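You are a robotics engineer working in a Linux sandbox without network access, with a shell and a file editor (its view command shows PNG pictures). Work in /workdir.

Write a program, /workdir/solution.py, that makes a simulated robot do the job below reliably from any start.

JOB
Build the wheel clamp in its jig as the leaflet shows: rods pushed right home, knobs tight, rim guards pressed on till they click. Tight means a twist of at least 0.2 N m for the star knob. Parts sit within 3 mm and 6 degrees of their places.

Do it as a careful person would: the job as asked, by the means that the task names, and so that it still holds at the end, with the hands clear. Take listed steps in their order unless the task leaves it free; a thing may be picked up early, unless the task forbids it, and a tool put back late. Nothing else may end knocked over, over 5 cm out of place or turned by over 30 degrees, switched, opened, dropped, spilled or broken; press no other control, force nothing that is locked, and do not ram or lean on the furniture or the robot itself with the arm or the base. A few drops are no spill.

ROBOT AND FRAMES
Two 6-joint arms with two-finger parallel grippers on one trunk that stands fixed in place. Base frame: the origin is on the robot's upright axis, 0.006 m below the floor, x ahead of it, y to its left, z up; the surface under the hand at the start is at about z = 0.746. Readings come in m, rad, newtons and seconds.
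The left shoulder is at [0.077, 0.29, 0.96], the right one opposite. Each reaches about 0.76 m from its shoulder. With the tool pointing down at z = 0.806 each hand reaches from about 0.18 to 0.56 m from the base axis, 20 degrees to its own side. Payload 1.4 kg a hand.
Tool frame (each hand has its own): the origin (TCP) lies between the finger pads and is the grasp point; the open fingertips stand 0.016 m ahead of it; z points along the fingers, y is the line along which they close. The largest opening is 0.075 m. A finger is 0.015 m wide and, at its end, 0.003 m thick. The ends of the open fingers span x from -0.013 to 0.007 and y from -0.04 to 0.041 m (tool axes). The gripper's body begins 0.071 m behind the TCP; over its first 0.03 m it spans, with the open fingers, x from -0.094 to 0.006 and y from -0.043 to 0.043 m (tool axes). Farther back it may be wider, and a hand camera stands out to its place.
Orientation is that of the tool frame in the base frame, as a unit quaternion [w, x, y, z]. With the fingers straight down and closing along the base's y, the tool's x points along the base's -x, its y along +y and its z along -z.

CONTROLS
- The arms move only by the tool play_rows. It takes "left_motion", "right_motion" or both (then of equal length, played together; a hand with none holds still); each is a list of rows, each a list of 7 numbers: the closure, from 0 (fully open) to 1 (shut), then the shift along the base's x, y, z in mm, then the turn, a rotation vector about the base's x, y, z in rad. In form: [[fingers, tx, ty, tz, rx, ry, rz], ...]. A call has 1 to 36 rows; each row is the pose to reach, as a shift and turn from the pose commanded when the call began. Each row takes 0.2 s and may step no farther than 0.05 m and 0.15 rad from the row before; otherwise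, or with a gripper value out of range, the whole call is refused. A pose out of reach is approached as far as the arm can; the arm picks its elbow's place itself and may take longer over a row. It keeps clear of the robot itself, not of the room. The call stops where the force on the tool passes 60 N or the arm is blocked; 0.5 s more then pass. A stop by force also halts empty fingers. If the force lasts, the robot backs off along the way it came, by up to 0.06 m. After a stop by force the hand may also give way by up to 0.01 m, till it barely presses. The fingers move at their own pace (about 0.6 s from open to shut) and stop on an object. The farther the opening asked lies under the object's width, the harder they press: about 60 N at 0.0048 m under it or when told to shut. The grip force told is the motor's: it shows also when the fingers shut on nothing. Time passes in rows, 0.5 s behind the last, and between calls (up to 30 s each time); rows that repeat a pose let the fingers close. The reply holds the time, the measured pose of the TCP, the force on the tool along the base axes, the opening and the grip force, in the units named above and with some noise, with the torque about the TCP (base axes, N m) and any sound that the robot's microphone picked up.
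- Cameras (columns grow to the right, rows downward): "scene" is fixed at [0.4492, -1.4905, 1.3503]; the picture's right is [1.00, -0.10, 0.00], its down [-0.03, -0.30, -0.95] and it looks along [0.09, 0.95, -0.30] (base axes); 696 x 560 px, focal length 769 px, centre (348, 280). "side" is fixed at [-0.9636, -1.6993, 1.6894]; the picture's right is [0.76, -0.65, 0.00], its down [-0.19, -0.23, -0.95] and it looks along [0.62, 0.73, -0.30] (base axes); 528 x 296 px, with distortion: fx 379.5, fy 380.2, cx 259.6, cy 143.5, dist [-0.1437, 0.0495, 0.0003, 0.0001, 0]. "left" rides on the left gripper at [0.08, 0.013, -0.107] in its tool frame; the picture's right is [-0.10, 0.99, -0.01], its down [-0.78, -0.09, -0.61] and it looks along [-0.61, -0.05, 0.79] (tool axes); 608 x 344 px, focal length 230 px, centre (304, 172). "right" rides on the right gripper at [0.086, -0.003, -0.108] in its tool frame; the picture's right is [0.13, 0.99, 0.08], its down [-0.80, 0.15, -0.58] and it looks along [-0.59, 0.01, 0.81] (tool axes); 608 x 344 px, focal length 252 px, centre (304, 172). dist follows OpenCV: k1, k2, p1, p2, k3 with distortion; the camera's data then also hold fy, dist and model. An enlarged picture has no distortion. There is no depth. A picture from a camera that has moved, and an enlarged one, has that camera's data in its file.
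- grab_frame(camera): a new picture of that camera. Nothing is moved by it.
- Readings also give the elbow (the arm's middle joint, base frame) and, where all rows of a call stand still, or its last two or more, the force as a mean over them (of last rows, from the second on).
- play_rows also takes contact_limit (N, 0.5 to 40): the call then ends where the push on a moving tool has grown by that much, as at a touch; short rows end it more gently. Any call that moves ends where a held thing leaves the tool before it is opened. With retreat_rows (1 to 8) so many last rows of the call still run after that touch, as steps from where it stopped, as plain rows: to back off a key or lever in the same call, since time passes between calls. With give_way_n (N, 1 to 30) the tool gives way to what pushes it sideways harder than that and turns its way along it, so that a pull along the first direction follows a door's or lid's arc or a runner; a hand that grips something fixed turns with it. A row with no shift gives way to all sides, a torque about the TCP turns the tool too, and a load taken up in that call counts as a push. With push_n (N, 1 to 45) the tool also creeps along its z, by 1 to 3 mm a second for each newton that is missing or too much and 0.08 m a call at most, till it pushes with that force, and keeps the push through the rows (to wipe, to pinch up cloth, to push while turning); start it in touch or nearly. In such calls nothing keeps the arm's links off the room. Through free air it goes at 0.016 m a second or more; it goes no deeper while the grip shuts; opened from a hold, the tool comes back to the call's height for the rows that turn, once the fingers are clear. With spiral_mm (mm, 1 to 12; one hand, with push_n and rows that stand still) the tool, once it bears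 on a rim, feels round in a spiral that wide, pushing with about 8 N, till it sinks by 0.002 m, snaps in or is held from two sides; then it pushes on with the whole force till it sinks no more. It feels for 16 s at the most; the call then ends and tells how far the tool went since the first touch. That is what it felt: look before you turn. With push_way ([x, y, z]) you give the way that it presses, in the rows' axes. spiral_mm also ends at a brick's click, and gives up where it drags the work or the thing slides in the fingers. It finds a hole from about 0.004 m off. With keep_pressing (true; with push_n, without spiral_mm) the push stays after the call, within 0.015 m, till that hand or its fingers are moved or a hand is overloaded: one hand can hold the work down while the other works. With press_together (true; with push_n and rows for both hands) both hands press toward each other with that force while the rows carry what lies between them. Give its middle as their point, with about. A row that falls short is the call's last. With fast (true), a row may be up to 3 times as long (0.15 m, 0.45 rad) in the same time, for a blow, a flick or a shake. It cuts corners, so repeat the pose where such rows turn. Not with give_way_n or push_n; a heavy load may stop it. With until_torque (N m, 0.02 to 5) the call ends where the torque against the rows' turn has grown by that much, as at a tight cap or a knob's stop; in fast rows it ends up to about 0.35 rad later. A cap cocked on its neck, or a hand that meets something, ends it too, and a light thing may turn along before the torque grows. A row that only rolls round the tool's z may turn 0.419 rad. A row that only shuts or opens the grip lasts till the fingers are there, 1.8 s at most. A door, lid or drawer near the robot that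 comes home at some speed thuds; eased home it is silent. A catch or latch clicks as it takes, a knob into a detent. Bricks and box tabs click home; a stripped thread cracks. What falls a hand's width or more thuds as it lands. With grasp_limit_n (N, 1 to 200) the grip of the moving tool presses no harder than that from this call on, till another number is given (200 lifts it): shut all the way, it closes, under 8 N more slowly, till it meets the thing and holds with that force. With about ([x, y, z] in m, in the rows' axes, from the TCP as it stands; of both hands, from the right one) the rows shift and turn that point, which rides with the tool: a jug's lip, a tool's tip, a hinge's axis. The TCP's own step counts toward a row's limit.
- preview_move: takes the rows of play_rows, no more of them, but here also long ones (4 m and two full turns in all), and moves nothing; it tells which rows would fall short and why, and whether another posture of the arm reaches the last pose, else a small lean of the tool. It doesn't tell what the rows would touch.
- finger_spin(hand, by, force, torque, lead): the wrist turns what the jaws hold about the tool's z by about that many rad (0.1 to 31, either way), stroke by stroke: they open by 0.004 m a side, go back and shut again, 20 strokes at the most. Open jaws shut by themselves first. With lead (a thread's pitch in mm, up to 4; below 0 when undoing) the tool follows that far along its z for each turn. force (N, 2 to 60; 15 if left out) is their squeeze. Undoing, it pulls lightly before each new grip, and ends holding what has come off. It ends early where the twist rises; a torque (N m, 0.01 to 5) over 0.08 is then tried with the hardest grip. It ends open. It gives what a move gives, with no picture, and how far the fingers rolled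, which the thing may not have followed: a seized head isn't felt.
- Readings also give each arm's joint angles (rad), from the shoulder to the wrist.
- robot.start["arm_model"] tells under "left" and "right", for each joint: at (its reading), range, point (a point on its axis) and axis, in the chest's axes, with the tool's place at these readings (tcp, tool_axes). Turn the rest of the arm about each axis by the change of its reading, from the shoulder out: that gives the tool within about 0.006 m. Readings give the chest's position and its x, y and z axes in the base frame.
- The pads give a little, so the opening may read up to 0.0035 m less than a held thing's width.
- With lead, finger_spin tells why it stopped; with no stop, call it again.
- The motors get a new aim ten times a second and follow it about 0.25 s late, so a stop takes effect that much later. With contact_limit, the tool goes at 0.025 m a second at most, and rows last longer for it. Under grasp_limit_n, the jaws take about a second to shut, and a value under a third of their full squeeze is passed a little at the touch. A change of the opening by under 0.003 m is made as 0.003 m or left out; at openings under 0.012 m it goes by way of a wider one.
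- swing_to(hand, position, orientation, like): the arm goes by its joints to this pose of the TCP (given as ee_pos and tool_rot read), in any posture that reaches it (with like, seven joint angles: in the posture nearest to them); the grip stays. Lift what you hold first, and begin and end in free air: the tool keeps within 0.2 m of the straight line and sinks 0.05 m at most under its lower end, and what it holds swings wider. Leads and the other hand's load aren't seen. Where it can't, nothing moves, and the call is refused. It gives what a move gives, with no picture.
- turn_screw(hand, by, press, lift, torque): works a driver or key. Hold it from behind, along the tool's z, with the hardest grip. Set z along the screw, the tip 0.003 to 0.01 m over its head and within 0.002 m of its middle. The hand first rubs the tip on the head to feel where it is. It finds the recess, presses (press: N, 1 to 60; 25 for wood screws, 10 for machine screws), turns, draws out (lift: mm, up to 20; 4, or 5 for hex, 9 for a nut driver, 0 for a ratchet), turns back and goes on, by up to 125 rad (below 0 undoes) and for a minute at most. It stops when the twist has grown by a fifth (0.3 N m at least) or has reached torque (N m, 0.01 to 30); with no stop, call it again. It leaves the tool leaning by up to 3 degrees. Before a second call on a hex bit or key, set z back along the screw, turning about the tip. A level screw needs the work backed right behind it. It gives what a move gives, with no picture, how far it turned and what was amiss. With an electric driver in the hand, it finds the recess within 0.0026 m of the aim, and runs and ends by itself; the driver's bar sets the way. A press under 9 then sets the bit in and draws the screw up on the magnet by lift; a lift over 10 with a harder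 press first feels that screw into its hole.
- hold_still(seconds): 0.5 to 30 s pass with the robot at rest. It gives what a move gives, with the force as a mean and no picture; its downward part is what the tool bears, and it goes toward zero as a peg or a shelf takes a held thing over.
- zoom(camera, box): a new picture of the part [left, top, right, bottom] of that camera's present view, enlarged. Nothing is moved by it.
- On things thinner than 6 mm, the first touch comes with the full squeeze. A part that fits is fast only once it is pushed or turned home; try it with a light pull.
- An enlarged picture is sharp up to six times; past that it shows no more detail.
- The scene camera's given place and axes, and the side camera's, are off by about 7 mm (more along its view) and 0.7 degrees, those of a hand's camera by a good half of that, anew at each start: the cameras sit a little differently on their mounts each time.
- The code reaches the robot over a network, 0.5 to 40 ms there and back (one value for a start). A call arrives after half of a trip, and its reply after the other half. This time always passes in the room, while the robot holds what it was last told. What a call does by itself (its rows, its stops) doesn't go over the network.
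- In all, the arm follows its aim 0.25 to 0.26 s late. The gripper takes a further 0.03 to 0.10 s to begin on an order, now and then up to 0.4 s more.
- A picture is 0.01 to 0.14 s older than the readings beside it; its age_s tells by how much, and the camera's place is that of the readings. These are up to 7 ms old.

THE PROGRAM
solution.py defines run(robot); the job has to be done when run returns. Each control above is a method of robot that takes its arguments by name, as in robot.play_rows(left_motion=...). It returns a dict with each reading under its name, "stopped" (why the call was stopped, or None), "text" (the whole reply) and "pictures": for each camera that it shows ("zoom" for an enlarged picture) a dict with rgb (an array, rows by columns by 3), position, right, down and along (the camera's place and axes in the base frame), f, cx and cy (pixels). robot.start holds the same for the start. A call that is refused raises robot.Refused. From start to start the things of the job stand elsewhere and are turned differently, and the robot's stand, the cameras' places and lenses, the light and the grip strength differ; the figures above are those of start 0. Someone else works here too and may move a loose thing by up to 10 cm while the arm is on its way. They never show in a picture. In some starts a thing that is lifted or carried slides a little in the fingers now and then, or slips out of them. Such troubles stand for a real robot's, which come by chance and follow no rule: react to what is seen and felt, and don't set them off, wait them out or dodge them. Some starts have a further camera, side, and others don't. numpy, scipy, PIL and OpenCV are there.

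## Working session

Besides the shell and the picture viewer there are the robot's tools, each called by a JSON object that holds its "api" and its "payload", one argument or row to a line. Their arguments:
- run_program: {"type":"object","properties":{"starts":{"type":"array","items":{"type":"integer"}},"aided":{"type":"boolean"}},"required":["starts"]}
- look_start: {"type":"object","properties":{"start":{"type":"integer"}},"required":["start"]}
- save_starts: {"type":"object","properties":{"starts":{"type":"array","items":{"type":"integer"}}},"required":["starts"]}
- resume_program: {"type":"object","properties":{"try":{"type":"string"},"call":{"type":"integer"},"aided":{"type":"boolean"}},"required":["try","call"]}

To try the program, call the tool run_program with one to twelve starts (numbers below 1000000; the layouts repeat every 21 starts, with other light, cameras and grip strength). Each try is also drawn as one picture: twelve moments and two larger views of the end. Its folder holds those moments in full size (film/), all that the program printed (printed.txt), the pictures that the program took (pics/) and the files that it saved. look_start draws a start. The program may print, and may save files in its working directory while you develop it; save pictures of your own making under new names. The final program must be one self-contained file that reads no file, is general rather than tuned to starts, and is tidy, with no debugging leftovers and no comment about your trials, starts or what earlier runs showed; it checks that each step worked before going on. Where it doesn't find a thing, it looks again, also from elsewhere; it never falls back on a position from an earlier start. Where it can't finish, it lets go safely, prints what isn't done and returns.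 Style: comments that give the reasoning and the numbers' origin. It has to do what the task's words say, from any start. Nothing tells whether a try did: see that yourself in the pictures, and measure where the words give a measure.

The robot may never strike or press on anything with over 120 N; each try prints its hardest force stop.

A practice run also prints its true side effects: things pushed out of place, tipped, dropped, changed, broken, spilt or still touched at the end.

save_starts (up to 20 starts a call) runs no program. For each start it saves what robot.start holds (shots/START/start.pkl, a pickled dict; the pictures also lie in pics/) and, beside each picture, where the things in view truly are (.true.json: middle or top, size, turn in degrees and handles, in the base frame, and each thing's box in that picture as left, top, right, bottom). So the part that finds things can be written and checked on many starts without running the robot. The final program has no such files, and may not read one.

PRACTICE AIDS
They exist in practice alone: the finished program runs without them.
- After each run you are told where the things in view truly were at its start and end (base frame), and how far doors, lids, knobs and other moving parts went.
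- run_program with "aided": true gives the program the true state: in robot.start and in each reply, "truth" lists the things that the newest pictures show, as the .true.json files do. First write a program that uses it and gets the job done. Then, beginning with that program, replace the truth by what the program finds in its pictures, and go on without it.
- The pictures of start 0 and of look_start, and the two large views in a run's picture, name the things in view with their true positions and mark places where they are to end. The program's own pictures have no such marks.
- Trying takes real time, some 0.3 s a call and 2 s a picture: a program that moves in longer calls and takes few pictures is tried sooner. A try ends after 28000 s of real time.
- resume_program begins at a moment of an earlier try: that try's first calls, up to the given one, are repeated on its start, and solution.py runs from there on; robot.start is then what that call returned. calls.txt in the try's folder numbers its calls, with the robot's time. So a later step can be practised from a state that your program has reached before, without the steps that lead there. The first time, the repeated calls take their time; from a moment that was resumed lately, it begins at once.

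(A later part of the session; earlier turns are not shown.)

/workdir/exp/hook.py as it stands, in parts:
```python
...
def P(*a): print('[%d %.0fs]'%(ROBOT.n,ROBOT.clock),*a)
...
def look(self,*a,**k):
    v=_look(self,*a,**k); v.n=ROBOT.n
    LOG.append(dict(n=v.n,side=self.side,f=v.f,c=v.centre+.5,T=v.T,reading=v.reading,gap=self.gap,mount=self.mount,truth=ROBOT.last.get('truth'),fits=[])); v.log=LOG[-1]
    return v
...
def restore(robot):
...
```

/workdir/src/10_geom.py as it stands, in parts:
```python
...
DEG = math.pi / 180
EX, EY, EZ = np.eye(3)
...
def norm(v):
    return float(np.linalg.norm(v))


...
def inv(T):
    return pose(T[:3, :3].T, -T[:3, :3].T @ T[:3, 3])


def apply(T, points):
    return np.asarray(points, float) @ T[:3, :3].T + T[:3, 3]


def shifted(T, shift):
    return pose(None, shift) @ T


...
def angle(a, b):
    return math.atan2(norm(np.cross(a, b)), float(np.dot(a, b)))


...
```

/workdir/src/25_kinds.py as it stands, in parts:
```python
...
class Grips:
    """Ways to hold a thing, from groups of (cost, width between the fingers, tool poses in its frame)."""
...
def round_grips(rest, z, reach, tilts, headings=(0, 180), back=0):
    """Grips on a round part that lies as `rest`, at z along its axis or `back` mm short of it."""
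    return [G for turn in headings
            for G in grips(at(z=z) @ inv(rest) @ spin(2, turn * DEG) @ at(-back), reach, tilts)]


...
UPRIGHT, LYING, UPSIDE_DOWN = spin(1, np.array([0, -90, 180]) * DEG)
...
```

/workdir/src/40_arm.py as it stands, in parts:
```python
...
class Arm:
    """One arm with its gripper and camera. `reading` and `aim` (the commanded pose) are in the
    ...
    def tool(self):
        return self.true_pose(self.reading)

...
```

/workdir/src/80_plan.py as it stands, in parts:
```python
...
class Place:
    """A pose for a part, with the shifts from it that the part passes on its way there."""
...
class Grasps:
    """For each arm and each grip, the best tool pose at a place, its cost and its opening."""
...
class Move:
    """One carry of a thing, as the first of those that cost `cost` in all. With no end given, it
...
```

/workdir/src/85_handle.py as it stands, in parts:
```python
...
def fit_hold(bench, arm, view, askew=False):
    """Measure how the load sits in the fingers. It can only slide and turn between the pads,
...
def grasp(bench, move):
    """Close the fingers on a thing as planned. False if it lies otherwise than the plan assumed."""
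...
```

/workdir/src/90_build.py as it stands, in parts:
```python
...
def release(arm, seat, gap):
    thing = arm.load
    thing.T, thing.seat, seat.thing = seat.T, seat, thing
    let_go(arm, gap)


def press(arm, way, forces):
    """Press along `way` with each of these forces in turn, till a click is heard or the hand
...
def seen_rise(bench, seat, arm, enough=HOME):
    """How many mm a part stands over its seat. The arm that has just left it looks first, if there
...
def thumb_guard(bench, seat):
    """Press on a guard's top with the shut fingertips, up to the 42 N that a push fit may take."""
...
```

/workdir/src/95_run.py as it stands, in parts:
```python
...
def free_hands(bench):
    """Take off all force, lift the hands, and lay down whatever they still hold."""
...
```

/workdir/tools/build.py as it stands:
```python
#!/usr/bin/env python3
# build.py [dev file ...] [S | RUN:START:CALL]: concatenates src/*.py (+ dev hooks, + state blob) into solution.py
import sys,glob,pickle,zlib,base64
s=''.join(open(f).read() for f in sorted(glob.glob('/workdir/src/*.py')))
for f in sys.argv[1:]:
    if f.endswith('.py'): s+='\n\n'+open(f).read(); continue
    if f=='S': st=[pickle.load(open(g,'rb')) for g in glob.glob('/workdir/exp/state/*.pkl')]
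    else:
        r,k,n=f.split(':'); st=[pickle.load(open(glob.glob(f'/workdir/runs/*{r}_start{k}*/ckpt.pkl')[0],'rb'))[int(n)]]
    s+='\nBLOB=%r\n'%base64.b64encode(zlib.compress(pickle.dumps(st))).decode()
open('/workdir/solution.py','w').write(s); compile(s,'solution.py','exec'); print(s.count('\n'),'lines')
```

```bash
cd /workdir && cat src/40_arm.py src/68_locate.py; cat exp/hook.py exp/res.py exp/full.py
```

```text
# ---------------------------------------------------------------------------------------------
# The arms. Link lengths and joint ranges are those of robot.start["arm_model"], put into a
# closed form: a turn about the upright, three pitch joints, a sideways joint and a roll.
# ---------------------------------------------------------------------------------------------

ARM_BASE = {'left': (60, 300, 960), 'right': (60, -300, 960)}
SHOULDER, UPPER_ARM, FOREARM, WRIST_LINK, ELBOW_BEND = 20, 264, 252.2, 73.8, 0.2398
TOOL = at(44, 0, 166.6)  # the tool frame, seen from the middle of the wrist
# The elbow is kept a little short of straight, where it could flip over.
JOINT_LOW = np.array([-1.9, -1.536, ELBOW_BEND + 0.15, -1.536, -1.536, -2.059])
JOINT_HIGH = np.array([1.9, 2.059, 3.054, 1.536, 1.536, 2.059])
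WIDEST_GAP = 75
STIFFNESS = np.array([335, 335, 335, 12, 12, 12])  # N m per rad of lag, by the force readings

# How an arm differs from its readings: joint offsets, sag of each joint per N m of its load, a
# twist of its whole working space and a twist of the camera on its bracket. These are the usual
# values and their spreads; the actual ones are measured at each start.
OFFSETS, SAG, SPACE_TWIST, CAMERA_TWIST = (slice(6 * k, 6 * k + 6) for k in range(4))
USUAL_ERRORS = np.r_[np.zeros(6), np.array([0, 0.03, 0.025, 0.35, 0.4, 0]) * DEG, np.zeros(12)]
ERROR_SPREAD = np.r_[np.array([0.7, 0.7, 0.7, 4, 4, 4, 0.01, 0.02, 0.02, 0.2, 0.4, 0.01]) * DEG,
                     15, 15, 15, np.full(3, 0.6 * DEG), 5, 5, 5, np.full(3, 0.4 * DEG)]
SPACE_MIDDLE = np.array([400, 0, -100])
# The twist of the space moves no joint by more than this, so it fades as the elbow straightens.
MOST_TWIST = 0.14


class Trouble(Exception):
    """A step did not work out."""


class Lost(Trouble):
    """A part has to be looked for anew."""

    def __init__(self, thing, why):
        super().__init__(f'a {thing.name} {why}')
        thing.lost = True


def links(q):
    """The frames of the six joints and of the tool, seen from the arm's base."""
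    q = np.moveaxis(np.asarray(q, float), -1, 0)
    steps = (spin(2, q[0]), at(x=SHOULDER) @ spin(1, q[1]),
             at(z=UPPER_ARM) @ spin(1, q[2] - ELBOW_BEND), at(z=FOREARM) @ spin(1, q[3] + ELBOW_BEND),
             at(z=WRIST_LINK) @ spin(0, q[4]), spin(2, q[5]), TOOL)
    return list(itertools.accumulate(steps, np.matmul))


def joints_for(T):
    """Joint angles for tool poses seen from the arm's base; too far gives a straight elbow."""
    wrist = T @ inv(TOOL)
    turn = np.arctan2(wrist[..., 1, 3], wrist[..., 0, 3])
    M = spin(2, -turn) @ wrist
    pitch = np.arctan2(M[..., 0, 2], M[..., 2, 2]) % (2 * math.pi)
    out = M[..., 0, 3] - SHOULDER - WRIST_LINK * np.sin(pitch)
    up = M[..., 2, 3] - WRIST_LINK * np.cos(pitch)
    bend = np.arccos(np.clip((out ** 2 + up ** 2 - UPPER_ARM ** 2 - FOREARM ** 2)
                             / (2 * UPPER_ARM * FOREARM), -1, 1))
    lift = np.arctan2(out, up) - np.arctan2(FOREARM * np.sin(bend), UPPER_ARM + FOREARM * np.cos(bend))
    return np.stack([turn, lift, bend + ELBOW_BEND, pitch - lift - bend - ELBOW_BEND,
                     -np.arcsin(np.clip(M[..., 1, 2], -1, 1)),
                     np.arctan2(M[..., 1, 0], M[..., 1, 1])], -1)


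def in_range(q, margin):
    """Joint angles, brought `margin` inside their limits. An elbow that has to bend for this does
    so in place, so that the hand comes back a little and does not sink."""
    q = q + np.maximum(JOINT_LOW[2] + margin - q[..., 2:3], 0) * [0, -0.5, 1, -0.5, 0, 0]
    return np.clip(q, JOINT_LOW + margin, JOINT_HIGH - margin)


def joint_twists(frames):
    """The tool's twist for a unit turn of each joint, one joint to a row."""
    points = np.stack([frame[..., :3, 3] for frame in frames], -2)
    axes = np.stack([frame[..., :3, k] for frame, k in zip(frames, (2, 1, 1, 1, 0, 2))], -2)
    return np.concatenate([np.cross(axes, points[..., 6:, :] - points[..., :6, :]), axes], -1)


def joint_errors(q, errors, most_twist=MOST_TWIST):
    """By how much the joints truly stand off their readings q."""
    frames = links(q)
    points, jacobian = np.stack([frame[..., :3, 3] for frame in frames], -2), joint_twists(frames)
    # Rough weights (kN) of the links behind each joint, taken at their middles.
    weights = 9.8e-3 * np.array([[0], [1.4], [1.0], [0.5], [0.4], [0.7]])
    middles = (points[..., :6, :] + points[..., 1:, :]) / 2
    middles[..., 4:, :] = points[..., 4:6, :] + frames[6][..., None, :3, 2] * [[20], [80]]
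    behind = np.triu(np.ones((6, 6)))
    moments = behind @ (weights * middles) - behind @ weights * points[..., :6, :]
    loads = (np.cross(moments, -EZ) * jacobian[..., 3:]).sum(-1)
    twist = errors[SPACE_TWIST] + np.zeros_like(loads)
    twist[..., :3] += np.cross(twist[..., 3:], points[..., 6, :] - SPACE_MIDDLE)
    twisted = np.linalg.solve(jacobian.swapaxes(-1, -2) + 1e-6 * np.eye(6), twist[..., None])[..., 0]
    twisted /= np.maximum(np.abs(twisted).max(-1, keepdims=True) / most_twist, 1)
    return errors[OFFSETS] + errors[SAG] * loads + twisted


def camera_pose(picture):
    axes = np.array([picture['right'], picture['down'], picture['along']]).T
    return pose(nearest_rotation(axes), 1000 * np.array(picture['position']))


def eased(count):
    """Fractions of a way for about `count` rows at full pace, with a soft start and end."""
    if count <= 1:
        return np.ones(1)
    paces = np.r_[0.35, 0.7, np.ones(math.ceil(max(count - 2, 0))), 0.65, 0.3]
    return np.cumsum(paces) / paces.sum()


class Arm:
    """One arm with its gripper and camera. `reading` and `aim` (the commanded pose) are in the
    robot's own terms; all other poses are true ones, with the arm's errors taken out."""

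    def __init__(self, robot, side):
        self.robot, self.side = robot, side
        self.base = at(*ARM_BASE[side])
        self.errors = USUAL_ERRORS.copy()
        self.clicked = False
        self.load, self.hold = None, None  # the thing in the fingers, and its pose in the tool frame
        self.take(robot.start)
        self.aim, self.opening = self.reading, self.gap
        self.wide = robot.start['pictures'][side]
        self.told_mount = inv(self.reading) @ camera_pose(self.wide)

    def take(self, reply):
        w, x, y, z = reply[self.side + '_tool_rot']
        self.reading = pose(Rotation.from_quat([x, y, z, w]).as_matrix(),
                            1000 * np.array(reply[self.side + '_ee_pos']))
        self.gap = 1000 * reply[self.side + '_finger_gap']
        self.force = np.array(reply[self.side + '_force'], float)
        self.torque = np.array(reply[self.side + '_ft_torque'], float)
        self.stopped = reply.get('stopped')
        self.clicked |= any(word in reply.get('text', '') for word in ('click', 'snap'))
        if self.load:
            self.load.T = self.tool @ self.hold

    @property
    def mount(self):
        return inv(nudged(np.eye(4), self.errors[CAMERA_TWIST])) @ self.told_mount

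    def posture(self, reading):
        return joints_for(inv(self.base) @ reading)

    @property
    def q(self):
        return self.posture(self.reading)

    @property
    def lag(self):
        return norm((self.aim - self.reading)[:3, 3])

    @property
    def tool(self):
        return self.true_pose(self.reading)

    def true_pose(self, reading, most_twist=MOST_TWIST):
        q = joints_for(inv(self.base) @ reading)
        return self.base @ links(q + joint_errors(q, self.errors, most_twist))[6]

    def joints(self, T, rounds=3):
        """The joint readings at which the tool truly stands at T, and how far (rad) the nearest
        joint then is from its limit: below zero, T is out of reach."""
        true = joints_for(inv(self.base) @ T)
        q = true - self.errors[OFFSETS]
        for _ in range(rounds):
            q = true - joint_errors(q, self.errors)
        slack = np.minimum(q - JOINT_LOW, JOINT_HIGH - q).min(-1)
        return q, np.minimum(slack, 3 * (true[..., 2] - ELBOW_BEND - 0.05))

    def skeleton(self, q):
        """Points from the elbow to the fingers; no part of the arm is over 65 mm from them."""
        frames = [self.base @ frame for frame in links(q)]
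        elbow, bend, wrist = (frame[..., :3, 3] for frame in frames[2:5])
        hand = [frames[6][..., :3, :] @ (x, 0, z, 1) for x, z in ((-50, -90), (70, -115), (-20, -35))]
        return np.stack([*np.linspace(elbow, bend, 5), wrist, *hand], -2)

    def hulls(self):
        """Solids round the whole hand, which the other camera cannot see past."""
        wrist = Hull([circle(50, z, 8) - 44 * EX for z in (-220, -90)])
        camera = Hull(apply(self.mount, [rectangle(16, 16, z) for z in (-28, 2)]))
        return [hull.moved(self.tool, 2) for hull in finger_hulls(self.gap) + [wrist, camera]]

    def play(self, path, trail=math.inf, **options):
        """Play one row for each set of joint readings, in calls so short that no turn in them nears
        180 degrees. After a row that falls short the robot counts from another pose, so rows are
        kept in reach, and an arm that ends over `trail` mm off takes its bearings anew."""
        closure = float(np.clip(1 - self.opening / WIDEST_GAP, 0, 1))
        aims = self.base @ links(in_range(path, -0.02))[6]
        for first in range(0, len(aims), 30):
            part = aims[first:first + 30]
            rows = [[closure, *twist_to(self.aim, aim).tolist()] for aim in part]
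            self.take(self.robot.play_rows(**{self.side + '_motion': rows}, **options))
            self.aim = part[-1]
            if self.stopped or self.lag > trail:
                self.aim = self.reading
                raise Trouble(f'the {self.side} arm did not get there ({self.stopped or "it fell short"})')

    def follow(self, path, pace=1.0):
        """Move through closely spaced joint readings, at `pace` times 28 mm or 0.1 rad a row."""
        aims = self.base @ links(path)[6]
        steps = [twist_to(a, b) for a, b in zip(aims, aims[1:])]
        rows = np.cumsum([0] + [max(norm(s[:3]) / 28, norm(s[3:]) / 0.1, joint / 0.1, 1e-6) / pace
                                for s, joint in zip(steps, np.abs(np.diff(path, axis=0)).max(1))])
        path = np.column_stack([np.interp(eased(rows[-1]) * rows[-1], rows, q) for q in path.T])
        self.play(path, trail=25)

    def shift(self, twist, pace=12.0, about=None):
        """Move the aim by a shift (3 numbers) or a twist (6), at `pace` mm a row."""
        twist = np.r_[twist, np.zeros(6 - len(twist))]
        count = max(norm(twist[:3]), 150 * norm(twist[3:])) / pace
        pivot = self.aim[:3, 3] + (0 if about is None else about - self.tool[:3, 3])
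        self.play(self.posture([shifted(turned(self.aim, t * twist[3:], pivot), t * twist[:3]) for t in eased(count)]))

    def reading_for(self, T):
        q, slack = self.joints(T)
        if np.min(slack) < -0.04:
            raise Trouble(f'out of the {self.side} arm\'s reach')
        return self.base @ links(q)[6]

    def over(self, T, height):
        """The pose so many mm over T, or the nearest one in reach."""
        return self.true_pose(self.base @ links(in_range(self.joints(shifted(T, height * EZ))[0], 0))[6])

    def settle(self, T, within=1.0, rise=1.5, tries=3, point=(0, 0, 0), square=1.2 * DEG):
        """Correct the aim till the tool is at T, and with it a point that rides on it: `within` mm
        sideways and `rise` mm in height. Each move errs anew by some 0.5 mm, so later ones count less."""
        wanted = self.reading_for(T) @ at(*point)
        for attempt in range(tries):
            miss = twist_to(self.reading @ at(*point), wanted)
            if norm(miss[3:]) < square:
                if norm(miss[:2]) < within and abs(miss[2]) < rise:
                    return
                miss[3:] /= 3
            self.shift(miss * (0.95 if attempt == 0 or norm(miss[:3]) > 3 else 0.65), about=apply(self.tool, point))

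    def push(self, T, force, torque=(0, 0, 0), rows=4):
        """Aim so that the tool, if it is held at T, presses with this force and torque. Just
        aiming deeper would not do: the wrist is so soft that it only pushes along the fingers."""
        q = self.joints(T)[0]
        q += joint_twists(links(q)) @ np.r_[np.divide(force, 1000), torque] / STIFFNESS
        first = self.posture(self.aim)
        rows = max(rows, math.ceil(np.abs(q - first).sum() / 0.1))
        self.play(np.linspace(first, q, rows + 1)[1:])

    def set_gap(self, gap, squeeze=200):
        """Open or shut the fingers; they press with at most `squeeze` N."""
        self.opening = min(gap, WIDEST_GAP)
        self.play(self.posture([self.aim]), grasp_limit_n=squeeze)

    def view(self, picture=None, tool=None):
        """The view that a picture gives, or without one the view to expect from a tool pose."""
        lens = picture or self.wide
        if picture:
            self.reading = camera_pose(picture) @ inv(self.told_mount)
        blockers = [hull.moved(inv(self.mount), 1.2) for hull in finger_hulls(self.gap)]
        view = View(np.asarray(lens['rgb']), lens['f'], lens['cx'], lens['cy'],
                    (self.tool if tool is None else tool) @ self.mount, blockers)
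        view.arm, view.reading = self, self.reading
        return view

    def look(self, points=None, margin=8.0):
        """Take a picture, enlarged so that it just holds the points with `margin` mm round them."""
        if points is None:
            return self.view(self.robot.grab_frame(camera=self.side)['pictures'][self.side])
        wide = self.view()
        pixels = np.clip(wide.project(points) + 0.5, 0, wide.size)
        border = margin * wide.f / max(apply(inv(wide.T), points)[:, 2].mean(), 50)
        low, high = pixels.min(0) - border, pixels.max(0) + border
        size = wide.size * np.clip(((high - low) / wide.size).max(), 1 / 6, 1)
        corner = np.clip((low + high - size) / 2, 0, wide.size - size)
        reply = self.robot.zoom(camera=self.side, box=[*corner.tolist(), *(corner + size).tolist()])
        return self.view(reply['pictures']['zoom'])


SHELVES = {'jig': PLATE_TOP, 'holder': 7.4, 'rack': 12.7}  # what else a part may lie on, and how high


def levelled(kind, T):
    """A fitted pose, set flat on a face if it is within 5 degrees of that."""
    up = kind.rests[np.argmin(np.abs(kind.rests[:, 2, 2] - T[2, 2])), 2, :3]
    if abs(up[2]) < 0.9:
        twins = spin(2, [heading(T[2]) - heading(up)]) if kind.round else kind.twins
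        T = max(T @ twins, key=lambda twin: twin[2, :3] @ up)
    return turned(T, arc(T[:3, :3] @ up, EZ), apply(T, kind.middle)) if angle(T[2, :3], up) < 5 * DEG else T


def shelves_under(bench, points, within):
    """For each point, the height of the table or of a shelf that is `within` mm of being under it."""
    heights = np.full(len(points), bench.table)
    for other in bench.things:
        if other.name in SHELVES:
            top = bench.table + SHELVES[other.name] * bench.scale
            heights[other.distance(points * [1, 1, 0] + (top - 2) * EZ, 10) < within] = top
    return heights


def grounded(bench, kind, T, eye):
    """A fitted pose, moved along the line of sight onto what the thing lies on. Far from the jig,
    where the arms were measured, a camera's height is off by up to 4 mm."""
    middle = apply(T, kind.middle)
    if kind.name == 'guide rod':
        # Pictures give its height only to some 8 mm, but it lies as low as its supports allow.
        level, along = unit(T[:3, 2] * [1, 1, 0]), np.linspace(*kind.shape.bounds[:, 2], 61)
        slopes = np.linspace(-0.1, 0.1, 101)
        lows = (shelves_under(bench, middle + along[:, None] * level, -1) - slopes[:, None] * along).max(1)
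        rises, most = lows.min(keepdims=True) + kind.shape.bounds[1, 0] - middle[2], 11
        resting = turned(T, arc(T[:3, 2], unit(level + slopes[lows.argmin()] * EZ)), middle)
    else:
        levels = np.r_[bench.table, shelves_under(bench, kind.balls(T)[:, :3], 1)]
        rises, most, resting = levels - apply(T, kind.shape.corners)[:, 2].min(), 6, T
    rise, sight = rises[np.abs(rises).argmin()], unit(eye - middle)
    if abs(rise) > most and rises[0] < 0:
        return T
    return shifted(resting, rise * (sight / sight[2] if sight[2] > 0.6 else EZ))


def right_way_round(bench, T, view):
    """The end bracket's outline is the same both ways round. On one long side it has steel caps,
    which are far brighter than the black face, and on the other bores, which are darker."""
    def brightness(points):
        points = [(side * x, face * HALF_WIDTH['end bracket'], BORE_Z + z) for x, z, _ in points for side in (-1, 1)]
        pixels = view.project(apply(T, np.array(points) * bench.scale))
        x, y = np.clip(np.round(pixels), 0, view.size - 1).astype(int).T
        return view.rgb[y, x].mean() + 8

    face = np.sign((view.eye - T[:3, 3]) @ T[:3, 1])
    return (brightness(circle(3) + BORE_X * EX) > 1.25 * brightness(circle(3) + 12 * EX)) == (face > 0)


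def locate(bench, thing, views, reach, fresh=False):
    """Measure the pose of a thing; False if it is not within `reach` mm of where it is believed to
    be. With `fresh`, its height is not known well, a small one may also lie on another face, and
    of a rod an end has to show."""
    kind, middle, view = thing.kind, thing.middle, views[0]
    others = bench.hulls(thing, middle)
    prior = spread((0.6 * reach, 0.6 * reach, 6 if fresh else 2.5), np.array([1.5, 1.5, 15]) * DEG)
    poses, fits = [thing.T], [Fit(thing.T)]
    if kind.name == 'guide rod':
        poses, fits = [], [fit_rod(kind.shape, thing.T, views, prior, reach, others)]
    elif fresh and np.ptp(kind.shape.bounds, axis=0).max() < 75:
        floor = thing.corners[:, 2].min()
        for rest in kind.rests:
            rest = at(*-apply(rest, kind.middle)[:2]) @ rest
            poses += list(at(*middle[:2], floor) @ spin(2, np.arange(0, kind.period(rest), 12 * DEG)) @ rest)
    starts = [found for T in poses for found in slide(kind.shape, T, view, reach, 2, others, 2)]
    for T in poses[:1] + [T for _, T in sorted(starts, key=rating)[-5:]]:
        sight = apply(T, kind.middle) - view.eye
        if len(poses) == 1 and unit(sight)[2] < -0.4:
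            T = shifted(T, sight * (middle[2] - view.eye[2] - sight[2]) / sight[2])
        rough = refine(kind.shape, T, views, prior, others, 2)
        fits.append(refine(kind.shape, rough.T, views, prior, others, 2, T))
    fit = max(fits, key=lambda fit: fit.score)
    seen = levelled(kind, fit.T)
    for view in views: view.log['fits'].append((thing.name, seen))  #D
    P('  locate', thing.name, '%.2f' % fit.score, fit.count, tw(twist_to(thing.T, seen)), 'dz %.1f' % (seen - grounded(bench, kind, seen, view.eye))[2, 3], terr(Thing(kind, seen)))  #D
    if fit.score < FOUND or fresh and not fit.count:
        return False
    thing.T = grounded(bench, kind, seen, view.eye) if fresh else seen
    return True
# ---- dev hooks ----
import pickle, time, traceback, base64, zlib
np.set_printoptions(suppress=True,precision=2,linewidth=200)
LOG=[]; PLAY=[]; CKPT={}
class Rec:
    def __init__(s,robot): s.r=robot; s.start=robot.start; s.Refused=robot.Refused; s.n=0; s.clock=0; s.last=robot.start; s.truth=robot.start.get('truth')
    def __getattr__(s,k):
        def f(**kw):
            r=getattr(s.r,k)(**kw); s.n+=1; s.clock=r.get('clock',s.clock); s.last=r
            if r.get('truth') and r.get('pictures'): s.truth=r['truth']
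            extra=[l for l in r['text'].split('\n') if l and not l.startswith(('left','right','clock','chest'))]
            if extra and not r.get('pictures'): print('   #%d'%s.n,k,extra)
            return r
        return f
def P(*a): print('[%d %.0fs]'%(ROBOT.n,ROBOT.clock),*a)
def tw(t): return np.r_[t[:3],t[3:]/DEG]
_look=Arm.look
def look(self,*a,**k):
    v=_look(self,*a,**k); v.n=ROBOT.n
    LOG.append(dict(n=v.n,side=self.side,f=v.f,c=v.centre+.5,T=v.T,reading=v.reading,gap=self.gap,mount=self.mount,truth=ROBOT.last.get('truth'),fits=[])); v.log=LOG[-1]
    return v
Arm.look=look
def dev_run(body):
    def run(robot):
        global ROBOT
        ROBOT=Rec(robot); t=time.process_time()
        try: body(ROBOT)
        except Exception: print(traceback.format_exc())
        P('end; cpu %.0f'%(time.process_time()-t))
        pickle.dump(LOG,open('log.pkl','wb')); pickle.dump(PLAY,open('play.pkl','wb')); pickle.dump(CKPT,open('ckpt.pkl','wb')); print('\n'*3000)
    return run
_play=Arm.play
def play(self,aims,**k):
    try: _play(self,aims,**k)
    finally: PLAY.append(dict(n=ROBOT.n,side=self.side,aim=self.aim,reading=self.reading,force=self.force,torque=self.torque,gap=self.gap))
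Arm.play=play
def state_of(b):
    return dict(firm=[s.firm for s in b.seats],lost=[t.lost for t in b.things],done=[k for k,s in enumerate(b.seats) if s.done],table=b.table,scale=b.scale,border=b.border,unseen=b.unseen,things=[(t.name,t.T,t.seat and b.seats.index(t.seat)) for t in b.things],
        arms=[dict(errors=a.errors,told_mount=a.told_mount,aim=a.aim,opening=a.opening,hold=a.hold,load=a.load and b.things.index(a.load)) for a in b.arms],
        wide=[dict(f=a.wide['f'],cx=a.wide['cx'],cy=a.wide['cy'],shape=np.shape(a.wide['rgb'])) for a in b.arms])
def ckpt(b,tag): CKPT[ROBOT.n]=pickle.loads(pickle.dumps(state_of(b))); P('CKPT',tag)
def restore(robot):
    states=pickle.loads(zlib.decompress(base64.b64decode(BLOB)))
    c=min(states,key=lambda c:norm(np.subtract(c.get('key',0),robot.start['left_ee_pos']+robot.start['right_ee_pos'])))
    if 'key' not in c: robot.start['pictures']={s:dict(w,rgb=np.zeros(w['shape'],np.uint8),right=EX,down=EY,along=EZ,position=EX) for s,w in zip(('right','left'),c['wide'])}
    b=Bench(robot); b.table,b.scale,b.border,b.unseen=c['table'],c['scale'],c['border'],c['unseen']; b.kinds=make_kinds(b.scale)
    b.things=[Thing(b.kinds[n],T) for n,T,_ in c['things']]; b.jig=b.things[0]; b.seats=make_seats(b)
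    for t,(_,_,k) in zip(b.things,c['things']):
        if k is not None: t.seat=b.seats[k]; t.seat.thing=t; t.seat.done=k in c.get('done',[k])
    for s,f in zip(b.seats,c.get('firm',[])): s.firm=f
    for t,f in zip(b.things,c.get('lost',[])): t.lost=f
    for a,d in zip(b.arms,c['arms']):
        a.__dict__.update(d)
        if a.load is not None: a.load=b.things[a.load]
    return b
def true_of(th,truth=None):
    c=[t for t in truth or ROBOT.truth or [] if t['name']==th.name]
    return min(c,key=lambda t:norm(th.middle-1000*np.array(t['centre']))) if c else None
def terr(th):
    t=true_of(th); return (th.middle-1000*np.array(t['centre'])).round(1) if t else None
@dev_run
def run(robot):
    b=restore(robot); b.unseen=0
    try: free_hands(b)
    except Trouble as e: P('TROUBLE',e)
    for seat in [s for s in b.seats if not s.done][:COUNT]: persist(3,build_in,b,seat)
COUNT=1
run=dev_run(run)
```

```bash
cd /workdir && ls; ls runs 2>/dev/null | tail -5; cat tools/lg tools/show tools/sm; tools/lg 031 16 0 100 | head -40
```

```text
exp
pics
runs
shots
solution.py
src
start0
tools
v
029_start5
029_start6
029_start7
030_start16
031_start16
#!/bin/bash
# lg RUN START a b [grep] [width]
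awk -v a=$3 -v b=$4 'match($0,/^\[[0-9]+/){n=substr($0,2,RLENGTH-1)+0} n>=a&&n<=b&&length($0)' /workdir/runs/$1_start$2/printed.txt | grep -v "^Trying\|CKPT trouble" | grep -E "${5:-.}" | sed -E 's/ [0-9]+s\]/]/; s/  +/ /g; s/\[ /[/g' | cut -c1-${6:-130}
#!/usr/bin/env python3
# show RUN START n1,n2,.. [cols] [scale]
import sys; sys.path.insert(0,'/workdir/tools')
from dev import *
a=sys.argv; ns=[k for p in a[3].split(',') for k in (range(int(p.split('-')[0]),int(p.split('-')[-1])+1))]
show(a[1],a[2],ns,int(a[4]) if len(a)>4 else 2,float(a[5]) if len(a)>5 else 1)
#!/usr/bin/env python3
# sm RUN [START..]: one-line summary per start + troubles
import sys,glob,re
a=sys.argv
for d in sorted(glob.glob(f'/workdir/runs/{a[1]}_start*'),key=lambda d:int(d.split('start')[1])):
    st=d.split('start')[1]
    if a[2:] and st not in a[2:]: continue
    s=open(d+'/printed.txt').read()
    ck=[m for m in re.findall(r'\[(\d+) (\d+)s\] CKPT (.*)',s) if m[2]!='trouble']
    end=re.search(r'\[(\d+) (\d+)s\] end',s)
    print(f'== {st}: {len(ck)-1}/15 done; last',ck[-1] if ck else None,'end',end and end.groups(),'missed',s.count('MISSED'),'again',s.count('AGAIN'),'stir',s.count('STIR'),'snap',len(re.findall('snap|click',s)),'thud',s.count('thud'),'moves',s.count('] move'))
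    T=re.findall(r'\[(\d+) \d+s\] TROUBLE (.*)',s); last=None; out=[]
    for n,t in T:
        if t.startswith('Traceback'):
            tb=s[s.index(f'[{n} '):]; tb=tb[tb.index('Traceback'):]; L=tb[:tb.index('CKPT')].strip().split('\n'); t=' '.join(x.strip() for x in L if x.startswith('  File'))[-45:]+' '+[x for x in L if 'Error' in x or 'Refused' in x][-1]
        if t!=last: out.append(f'{n} {t[:150]}')
        else: out[-1]+='+'
        last=t
    if out: print('    ',' | '.join(out[:9]))
[0] CAP left 29.999999999999996
 #1 play_rows ['stops so far: 1, the hardest at 72 N']
 #2 play_rows ['stops so far: 1, the hardest at 72 N']
[3] locate rim guard 0.69 324 [-0.97 -1.58 -0.18 0. -0. 0.84] dz 0.0 [-4.3 -3.2 -9.2]
 #4 play_rows ['stops so far: 1, the hardest at 72 N']
 #5 play_rows ['stops so far: 1, the hardest at 72 N']
[6] locate rim guard 0.60 355 [-0.41 -0.4 1.1 0. -0. -5.28] dz 0.0 [-4.7 -3.6 -8.1]
 #7 play_rows ['stops so far: 1, the hardest at 72 N']
[8] locate rim guard 0.51 376 [-0.03 0.94 0.29 -0. 0. -5.21] dz 0.0 [-4.8 -2.7 -7.8]
 #9 play_rows ['stops so far: 1, the hardest at 72 N']
 #10 play_rows ['stops so far: 1, the hardest at 72 N']
 #11 play_rows ['stops so far: 1, the hardest at 72 N']
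 #12 play_rows ['stops so far: 1, the hardest at 72 N']
Traceback (most recent call last):
 File "solution.py", line 2714, in run
 try: body(ROBOT)
 ~~~~^^^^^^^
 File "solution.py", line 2769, in run
 if not seat.firm: arm=cap_press(b,seat,15.5)
 ~~~~~~~~~^^^^^^^^^^^^^
 File "solution.py", line 2754, in cap_press
 if grasp(bench,move):
 ~~~~~^^^^^^^^^^^^
 File "solution.py", line 2113, in grasp
 check_grip(arm)
 ~~~~~~~~~~^^^^^
 File "solution.py", line 2063, in check_grip
 raise Lost(thing, 'is not between the fingers')
<run_path>.Lost: a rim guard is not between the fingers
[12] end; cpu 0
```

```bash
cd /workdir && tools/show 031 16 3,6,8 3 0.8; ls runs/031_start16 runs/031_start16/film
```

```text
runs/031_start16:
calls.txt
ckpt.pkl
film
film.png
log.pkl
pics
play.pkl
printed.txt
solution.py

runs/031_start16/film:
00_2052s.png
01_2052s.png
02_2052s.png
03_2052s.png
04_2052s.png
05_2052s.png
06_2068s.png
07_2068s.png
08_2068s.png
09_2068s.png
10_2068s.png
11_2068s.png
```

View /workdir/v/a.png

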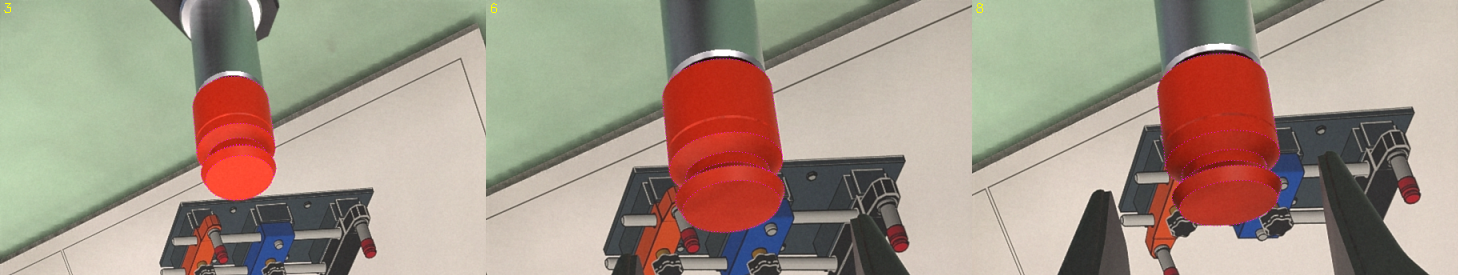

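```bash
cd /workdir && sed -i "s/if l and not l.startswith(('left','right','clock','chest'))/if l and not l.startswith(('left','right','clock','chest','stops so far'))/" exp/hook.py && cat > exp/g.py <<'E'
def cap_press(bench,seat,z,forces,reach=2):
    guard=seat.thing; guard.T=shifted(seat.T,1.8*EZ)
    move=Move(bench,guard,Grasps(bench,guard,Place(guard.T),Grips([(0,17,round_grips(UPRIGHT,z+reach,reach,range(0,60,5),[0]))],bench.scale)))
    P('CAP',move.arm.side,angle(move.pick[:3,2],-EZ)/DEG)
    if grasp(bench,move):
        arm=move.arm; P('gap',arm.gap,(guard.T-seat.T)[:3,3]); arm.look(guard.corners,15)
        press(arm,-EZ,forces); arm.look(guard.corners,15); P('gap',arm.gap); seat.firm=arm.clicked; release(arm,seat,move.gap)
    return move.arm
@dev_run
def run(robot):
    b=restore(robot); b.unseen=0
    _push=Arm.push
    def push(self,*a,**k):
        _push(self,*a,**k); r=robot.grab_frame(camera='scene')
        print('       ',[(t['name'][:3],[round(1000*x,1) for x in t['centre']],t['tilt']) for t in r['truth'] if t['name'] in('clamp claw','rim guard') and norm(1000*np.array(t['centre'])-self.tool[:3,3])<60],self.gap)
    Arm.push=push
    for k,seat in enumerate(b.seats[11:14]):
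      try:
        seat.firm=False
        if k==0: arm=cap_press(b,seat,12.5,range(6,42,5))
        if k==1: arm=cap_press(b,seat,7,(5,30))
        if k==2: arm=thumb_guard(b,seat)
        seen_rise(b,seat,arm,5)
      except Trouble as e: P('TROUBLE',e); free_hands(b)
E
python3 tools/build.py exp/hook.py exp/g.py 029:16:1514
```

```text
2775 lines
```

{"api": "resume_program", "payload": {
  "try": "029_start16",
  "call": 1514,
  "aided": true
}}

```text
start 16: the program ran to its end; ended at 2135 s after 93 calls; force stops 0; side effects: none; picture: runs/032_start16/film.png
truly, at the start (base frame, m): end bracket middle [0.69, 0.275, 0.745], turned 115.0 degrees; head carriage middle [0.402, 0.263, 0.752], turned 16.0 degrees; sliding bracket middle [0.569, 0.173, 0.752], turned 78.0 degrees; guide rod middle [0.3, 0.027, 0.737], turned 173.0 degrees; guide rod middle [0.403, -0.033, 0.737], turned 172.0 degrees; clamp claw middle [0.488, -0.415, 0.761], turned -168.0 degrees; clamp claw middle [0.539, -0.499, 0.761], turned 163.0 degrees; clamp claw middle [0.357, -0.265, 0.761], turned 153.0 degrees; clamp claw middle [0.33, -0.219, 0.761], turned -89.0 degrees; star knob middle [0.758, -0.387, 0.745], turned -74.0 degrees; star knob middle [0.472, -0.457, 0.745], turned -20.0 degrees; rim guard middle [0.289, -0.288, 0.739], turned -136.0 degrees; rim guard middle [0.322, -0.394, 0.747], turned -75.0 degrees; rim guard middle [0.323, -0.346, 0.749], turned -86.0 degrees; rim guard middle [0.279, -0.588, 0.739], turned 175.0 degrees
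truly, at the end (base frame, m): end bracket middle [0.524, 0.065, 0.777], turned -94.0 degrees; head carriage middle [0.516, -0.057, 0.784], turned 86.0 degrees; sliding bracket middle [0.508, -0.178, 0.784], turned 86.0 degrees; guide rod middle [0.552, -0.081, 0.776], turned -4.0 degrees; guide rod middle [0.477, -0.076, 0.776], turned 176.0 degrees; clamp claw middle [0.451, 0.069, 0.804], turned -157.0 degrees; clamp claw middle [0.596, 0.058, 0.804], turned -105.0 degrees; clamp claw middle [0.436, -0.173, 0.804], turned 150.0 degrees; clamp claw middle [0.58, -0.183, 0.804], turned -105.0 degrees; star knob middle [0.508, -0.178, 0.806], turned -40.0 degrees; star knob middle [0.516, -0.057, 0.806], turned -58.0 degrees; rim guard middle [0.451, 0.069, 0.835], turned -138.0 degrees; rim guard middle [0.436, -0.173, 0.834], turned 165.0 degrees; rim guard middle [0.596, 0.058, 0.835], turned -53.0 degrees; rim guard middle [0.58, -0.183, 0.834], turned 139.0 degrees; leaflet middle [0.791, -0.105, 0.863], turned -92.0 degrees
```

```bash
cd /workdir && tools/lg 032 16 0 100 . 150
```

```text
[0] CAP left 29.999999999999996
[3] locate rim guard 0.67 327 [-1.49 -1.21 0.31 -0. -0. -2.07] dz 0.0 [-4.8 -2.8 -8.7]
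[7] locate rim guard 0.58 357 [-1.42 -1.1 -0.12 0. 0. -3.06] dz 0.0 [-6.3 -3.9 -8.8]
[11] locate rim guard 0.52 379 [2.26 2.68 0.95 -0. 0. 7.07] dz 0.0 [-4. -1.2 -7.9]
[15] gap 16.8 [-0.65 0.37 2.94]
 [('cla', [596.0, 59.0, 804.0], 0), ('rim', [596.0, 59.0, 835.0], 1)] 16.8
[18] press 6 [5.1 -1.8 7.7] [-0.49 0.77 -2.45] False
 [('cla', [597.0, 58.0, 804.0], 1), ('rim', [597.0, 59.0, 835.0], 1)] 16.8
[20] press 11 [-4.5 1.7 10.7] [-0.51 1.39 -5.27] False
 [('cla', [598.0, 58.0, 803.0], 3), ('rim', [600.0, 59.0, 834.0], 1)] 16.8
[22] press 16 [0.8 0.1 17.5] [0.68 2.21 -7.79] False
 [('cla', [600.0, 58.0, 801.0], 6), ('rim', [603.0, 58.0, 832.0], 1)] 16.8
[24] press 21 [0.4 -0.9 20.9] [2.25 2.86 -12.73] False
 [('cla', [601.0, 58.0, 801.0], 7), ('rim', [604.0, 58.0, 832.0], 2)] 16.8
 [('cla', [601.0, 58.0, 802.0], 7), ('rim', [604.0, 58.0, 833.0], 2)] 16.8
 [('cla', [599.0, 58.0, 803.0], 5), ('rim', [602.0, 58.0, 835.0], 3)] 16.8
[31] gap 16.8
[34] host 0.53 296 [-0.09 9.9 -0.51 0.17 0.57 -0.29]
[34] seated 0.65 [-0.01 0.07 1.86 0.07 0.66 -0.13] [-3.3 -1.6 -10.8]
[34] CAP right 20.000000000000007
[37] locate rim guard 0.67 307 [-1.64 1.15 0.68 -0. -0. 1.08] dz 0.0 [-3. -3. -8.3]
[40] locate rim guard 0.62 349 [-0.05 0.01 0.18 0. -0. -0.23] dz 0.0 [-3. -3. -8.1]
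[44] locate rim guard 0.57 365 [-0.02 -0.02 0.01 0. 0. -0.21] dz 0.0 [-3. -3. -8.1]
[45] gap 16.5 [-1.71 1.15 2.67]
 [('cla', [580.0, -183.0, 804.0], 0), ('rim', [580.0, -183.0, 835.0], 0)] 16.5
[48] press 5 [5.5 1.5 6.5] [-1.15 -1.99 -1.68] False
 #49 play_rows ['heard: snap']
 [('cla', [581.0, -183.0, 803.0], 0), ('rim', [581.0, -183.0, 834.0], 1)] 16.5
[50] press 30 [2.2 1.4 25.1] [-4.9 -4.38 -10.12] True
 [('cla', [581.0, -183.0, 803.0], 0), ('rim', [581.0, -183.0, 834.0], 1)] 16.5
 [('cla', [580.0, -183.0, 804.0], 0), ('rim', [580.0, -183.0, 834.0], 1)] 16.5
 [('cla', [580.0, -183.0, 804.0], 1), ('rim', [580.0, -183.0, 834.0], 1)] 16.5
 [('cla', [580.0, -183.0, 804.0], 1), ('rim', [579.0, -183.0, 834.0], 1)] 16.5
[59] gap 16.5
[62] host 0.57 235 [-0.83 -0.36 0.57 0.16 0.32 -0.13]
[62] seated 0.68 [-0.19 -0.04 0.39 -0.22 -0.75 -0.04] [-1.3 -4.2 -9.8]
[62] THUMB left 0.1 8
[66] locate rim guard 0.62 277 [-1.97 -0.86 3.16 0. -0. -2.4 ] dz 0.0 [-6.4 -5.1 -7.6]
[70] locate rim guard 0.64 264 [-0.76 0.13 0.85 0. 0. -5.71] dz 0.0 [-7.2 -4.9 -6.8]
[73] lower above 4.0 behind -2.2 [4.3 -2.3 0.2] [1.21 0.44]
[74] lower above 0.6 behind -1.6 [3.7 -2.4 2.5] [0.91 0.14]
[75] lower above 0.6 behind -0.1 [4.5 -1.9 2.2] [0.91 0.14]
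[76] lower above -0.1 behind 0.7 [4.4 -2.4 5.8] [1.01 0.74]
 [('cla', [451.0, 69.0, 804.0], 0), ('rim', [451.0, 69.0, 835.0], 0)] 0.0
[78] press 6 [-0.6 1.1 8. ] [0.11 0.3 -0.94] False
 [('cla', [451.0, 69.0, 804.0], 0), ('rim', [451.0, 69.0, 835.0], 1)] 0.0
[80] press 11 [-3.6 1.4 12.3] [-0.36 0.68 -2.16] False
 [('cla', [447.0, 69.0, 801.0], 6), ('rim', [444.0, 70.0, 833.0], 6)] 0.0
[82] press 16 [-3.9 1. 15.4] [-6.41 2.51 -4.94] False
 [('cla', [446.0, 69.0, 800.0], 8), ('rim', [441.0, 70.0, 831.0], 5)] 0.0
[84] press 21 [-0.6 -1.5 20.3] [-8.67 3.18 -7.2 ] False
 [('cla', [447.0, 69.0, 801.0], 6), ('rim', [443.0, 70.0, 832.0], 5)] 0.0
 [('cla', [450.0, 69.0, 803.0], 3), ('rim', [448.0, 69.0, 835.0], 4)] 0.0
 [('cla', [451.0, 69.0, 804.0], 1), ('rim', [450.0, 68.0, 835.0], 1)] 0.0
[93] host 0.42 274 [-0.18 -0.25 1.97 0.15 0.01 -0.61]
[93] seated 0.58 [-0.74 0.44 2.25 -0.23 -0.16 0.24] [-4.4 -4.2 -10.8]
[93] end; cpu 2
```

```bash
cd /workdir && cat > exp/g.py <<'E'
def cap_press(bench,seat,z,forces,reach=2,lean=0.27):
    guard=seat.thing; guard.T=shifted(seat.T,1.8*EZ)
    move=Move(bench,guard,Grasps(bench,guard,Place(guard.T),Grips([(0,17,round_grips(UPRIGHT,z+reach,reach,range(0,60,5),[0]))],bench.scale)))
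    P('CAP',move.arm.side,angle(move.pick[:3,2],-EZ)/DEG)
    inward = -np.sign(apply(inv(bench.jig.T), guard.middle)[0]) * bench.jig.T[:3, 0]
    if grasp(bench,move):
        arm=move.arm; P('gap',arm.gap,(guard.T-seat.T)[:3,3]); fit_hold(bench,arm,arm.look(guard.corners,15))
        start=arm.tool; way=lean*inward-EZ
        for f in forces:
            arm.push(arm.tool,f*way,rows=3); P('   press', f, arm.force, (arm.tool - start)[:3, 3], arm.clicked)
            fit_hold(bench,arm,arm.look(guard.corners,15))
        for f in (25,12,2,0): arm.push(arm.tool,f*way,rows=2)
        seat.firm=arm.clicked; release(arm,seat,move.gap)
    return move.arm
@dev_run
def run(robot):
    b=restore(robot); b.unseen=0
    _push=Arm.push
    def push(self,*a,**k):
        _push(self,*a,**k); r=robot.grab_frame(camera='scene')
        print('       ',[(t['name'][:3],[round(1000*x) for x in t['centre']],t['tilt']) for t in r['truth'] if t['name'] in('clamp claw','rim guard') and norm(1000*np.array(t['centre'])-self.tool[:3,3])<60],self.gap)
    Arm.push=push
    for k,seat in enumerate(b.seats[11:14]):
      try:
        seat.firm=False
        if k==0: arm=cap_press(b,seat,0,(10,18,26,34,42),7)
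        if k==1: arm=cap_press(b,seat,12.5,(10,18,26,34,42))
        if k==2: arm=cap_press(b,seat,0,(10,18,26,34,42),7)
        seen_rise(b,seat,arm,5)
      except Trouble as e: P('TROUBLE',e); free_hands(b)
E
python3 tools/build.py exp/hook.py exp/g.py 029:16:1514
```

```text
2781 lines
```

{"api": "resume_program", "payload": {
  "try": "029_start16",
  "call": 1514,
  "aided": true
}}

```text
start 16: the program ran to its end; ended at 2116 s after 77 calls; force stops 0; side effects: none; picture: runs/033_start16/film.png
truly, at the start (base frame, m): end bracket middle [0.69, 0.275, 0.745], turned 115.0 degrees; head carriage middle [0.402, 0.263, 0.752], turned 16.0 degrees; sliding bracket middle [0.569, 0.173, 0.752], turned 78.0 degrees; guide rod middle [0.3, 0.027, 0.737], turned 173.0 degrees; guide rod middle [0.403, -0.033, 0.737], turned 172.0 degrees; clamp claw middle [0.488, -0.415, 0.761], turned -168.0 degrees; clamp claw middle [0.539, -0.499, 0.761], turned 163.0 degrees; clamp claw middle [0.357, -0.265, 0.761], turned 153.0 degrees; clamp claw middle [0.33, -0.219, 0.761], turned -89.0 degrees; star knob middle [0.758, -0.387, 0.745], turned -74.0 degrees; star knob middle [0.472, -0.457, 0.745], turned -20.0 degrees; rim guard middle [0.289, -0.288, 0.739], turned -136.0 degrees; rim guard middle [0.322, -0.394, 0.747], turned -75.0 degrees; rim guard middle [0.323, -0.346, 0.749], turned -86.0 degrees; rim guard middle [0.279, -0.588, 0.739], turned 175.0 degrees
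truly, at the end (base frame, m): end bracket middle [0.524, 0.065, 0.777], turned -94.0 degrees; head carriage middle [0.516, -0.057, 0.784], turned 86.0 degrees; sliding bracket middle [0.507, -0.178, 0.784], turned 86.0 degrees; guide rod middle [0.551, -0.081, 0.776], turned -4.0 degrees; guide rod middle [0.477, -0.076, 0.776], turned 176.0 degrees; clamp claw middle [0.452, 0.069, 0.804], turned -158.0 degrees; clamp claw middle [0.597, 0.058, 0.804], turned -106.0 degrees; clamp claw middle [0.435, -0.173, 0.804], turned 150.0 degrees; clamp claw middle [0.58, -0.183, 0.804], turned -108.0 degrees; star knob middle [0.507, -0.178, 0.806], turned -40.0 degrees; star knob middle [0.516, -0.057, 0.806], turned -58.0 degrees; rim guard middle [0.452, 0.069, 0.834], turned -141.0 degrees; rim guard middle [0.435, -0.173, 0.834], turned 165.0 degrees; rim guard middle [0.596, 0.058, 0.835], turned -56.0 degrees; rim guard middle [0.58, -0.183, 0.834], turned 137.0 degrees; leaflet middle [0.791, -0.105, 0.863], turned -92.0 degrees
```

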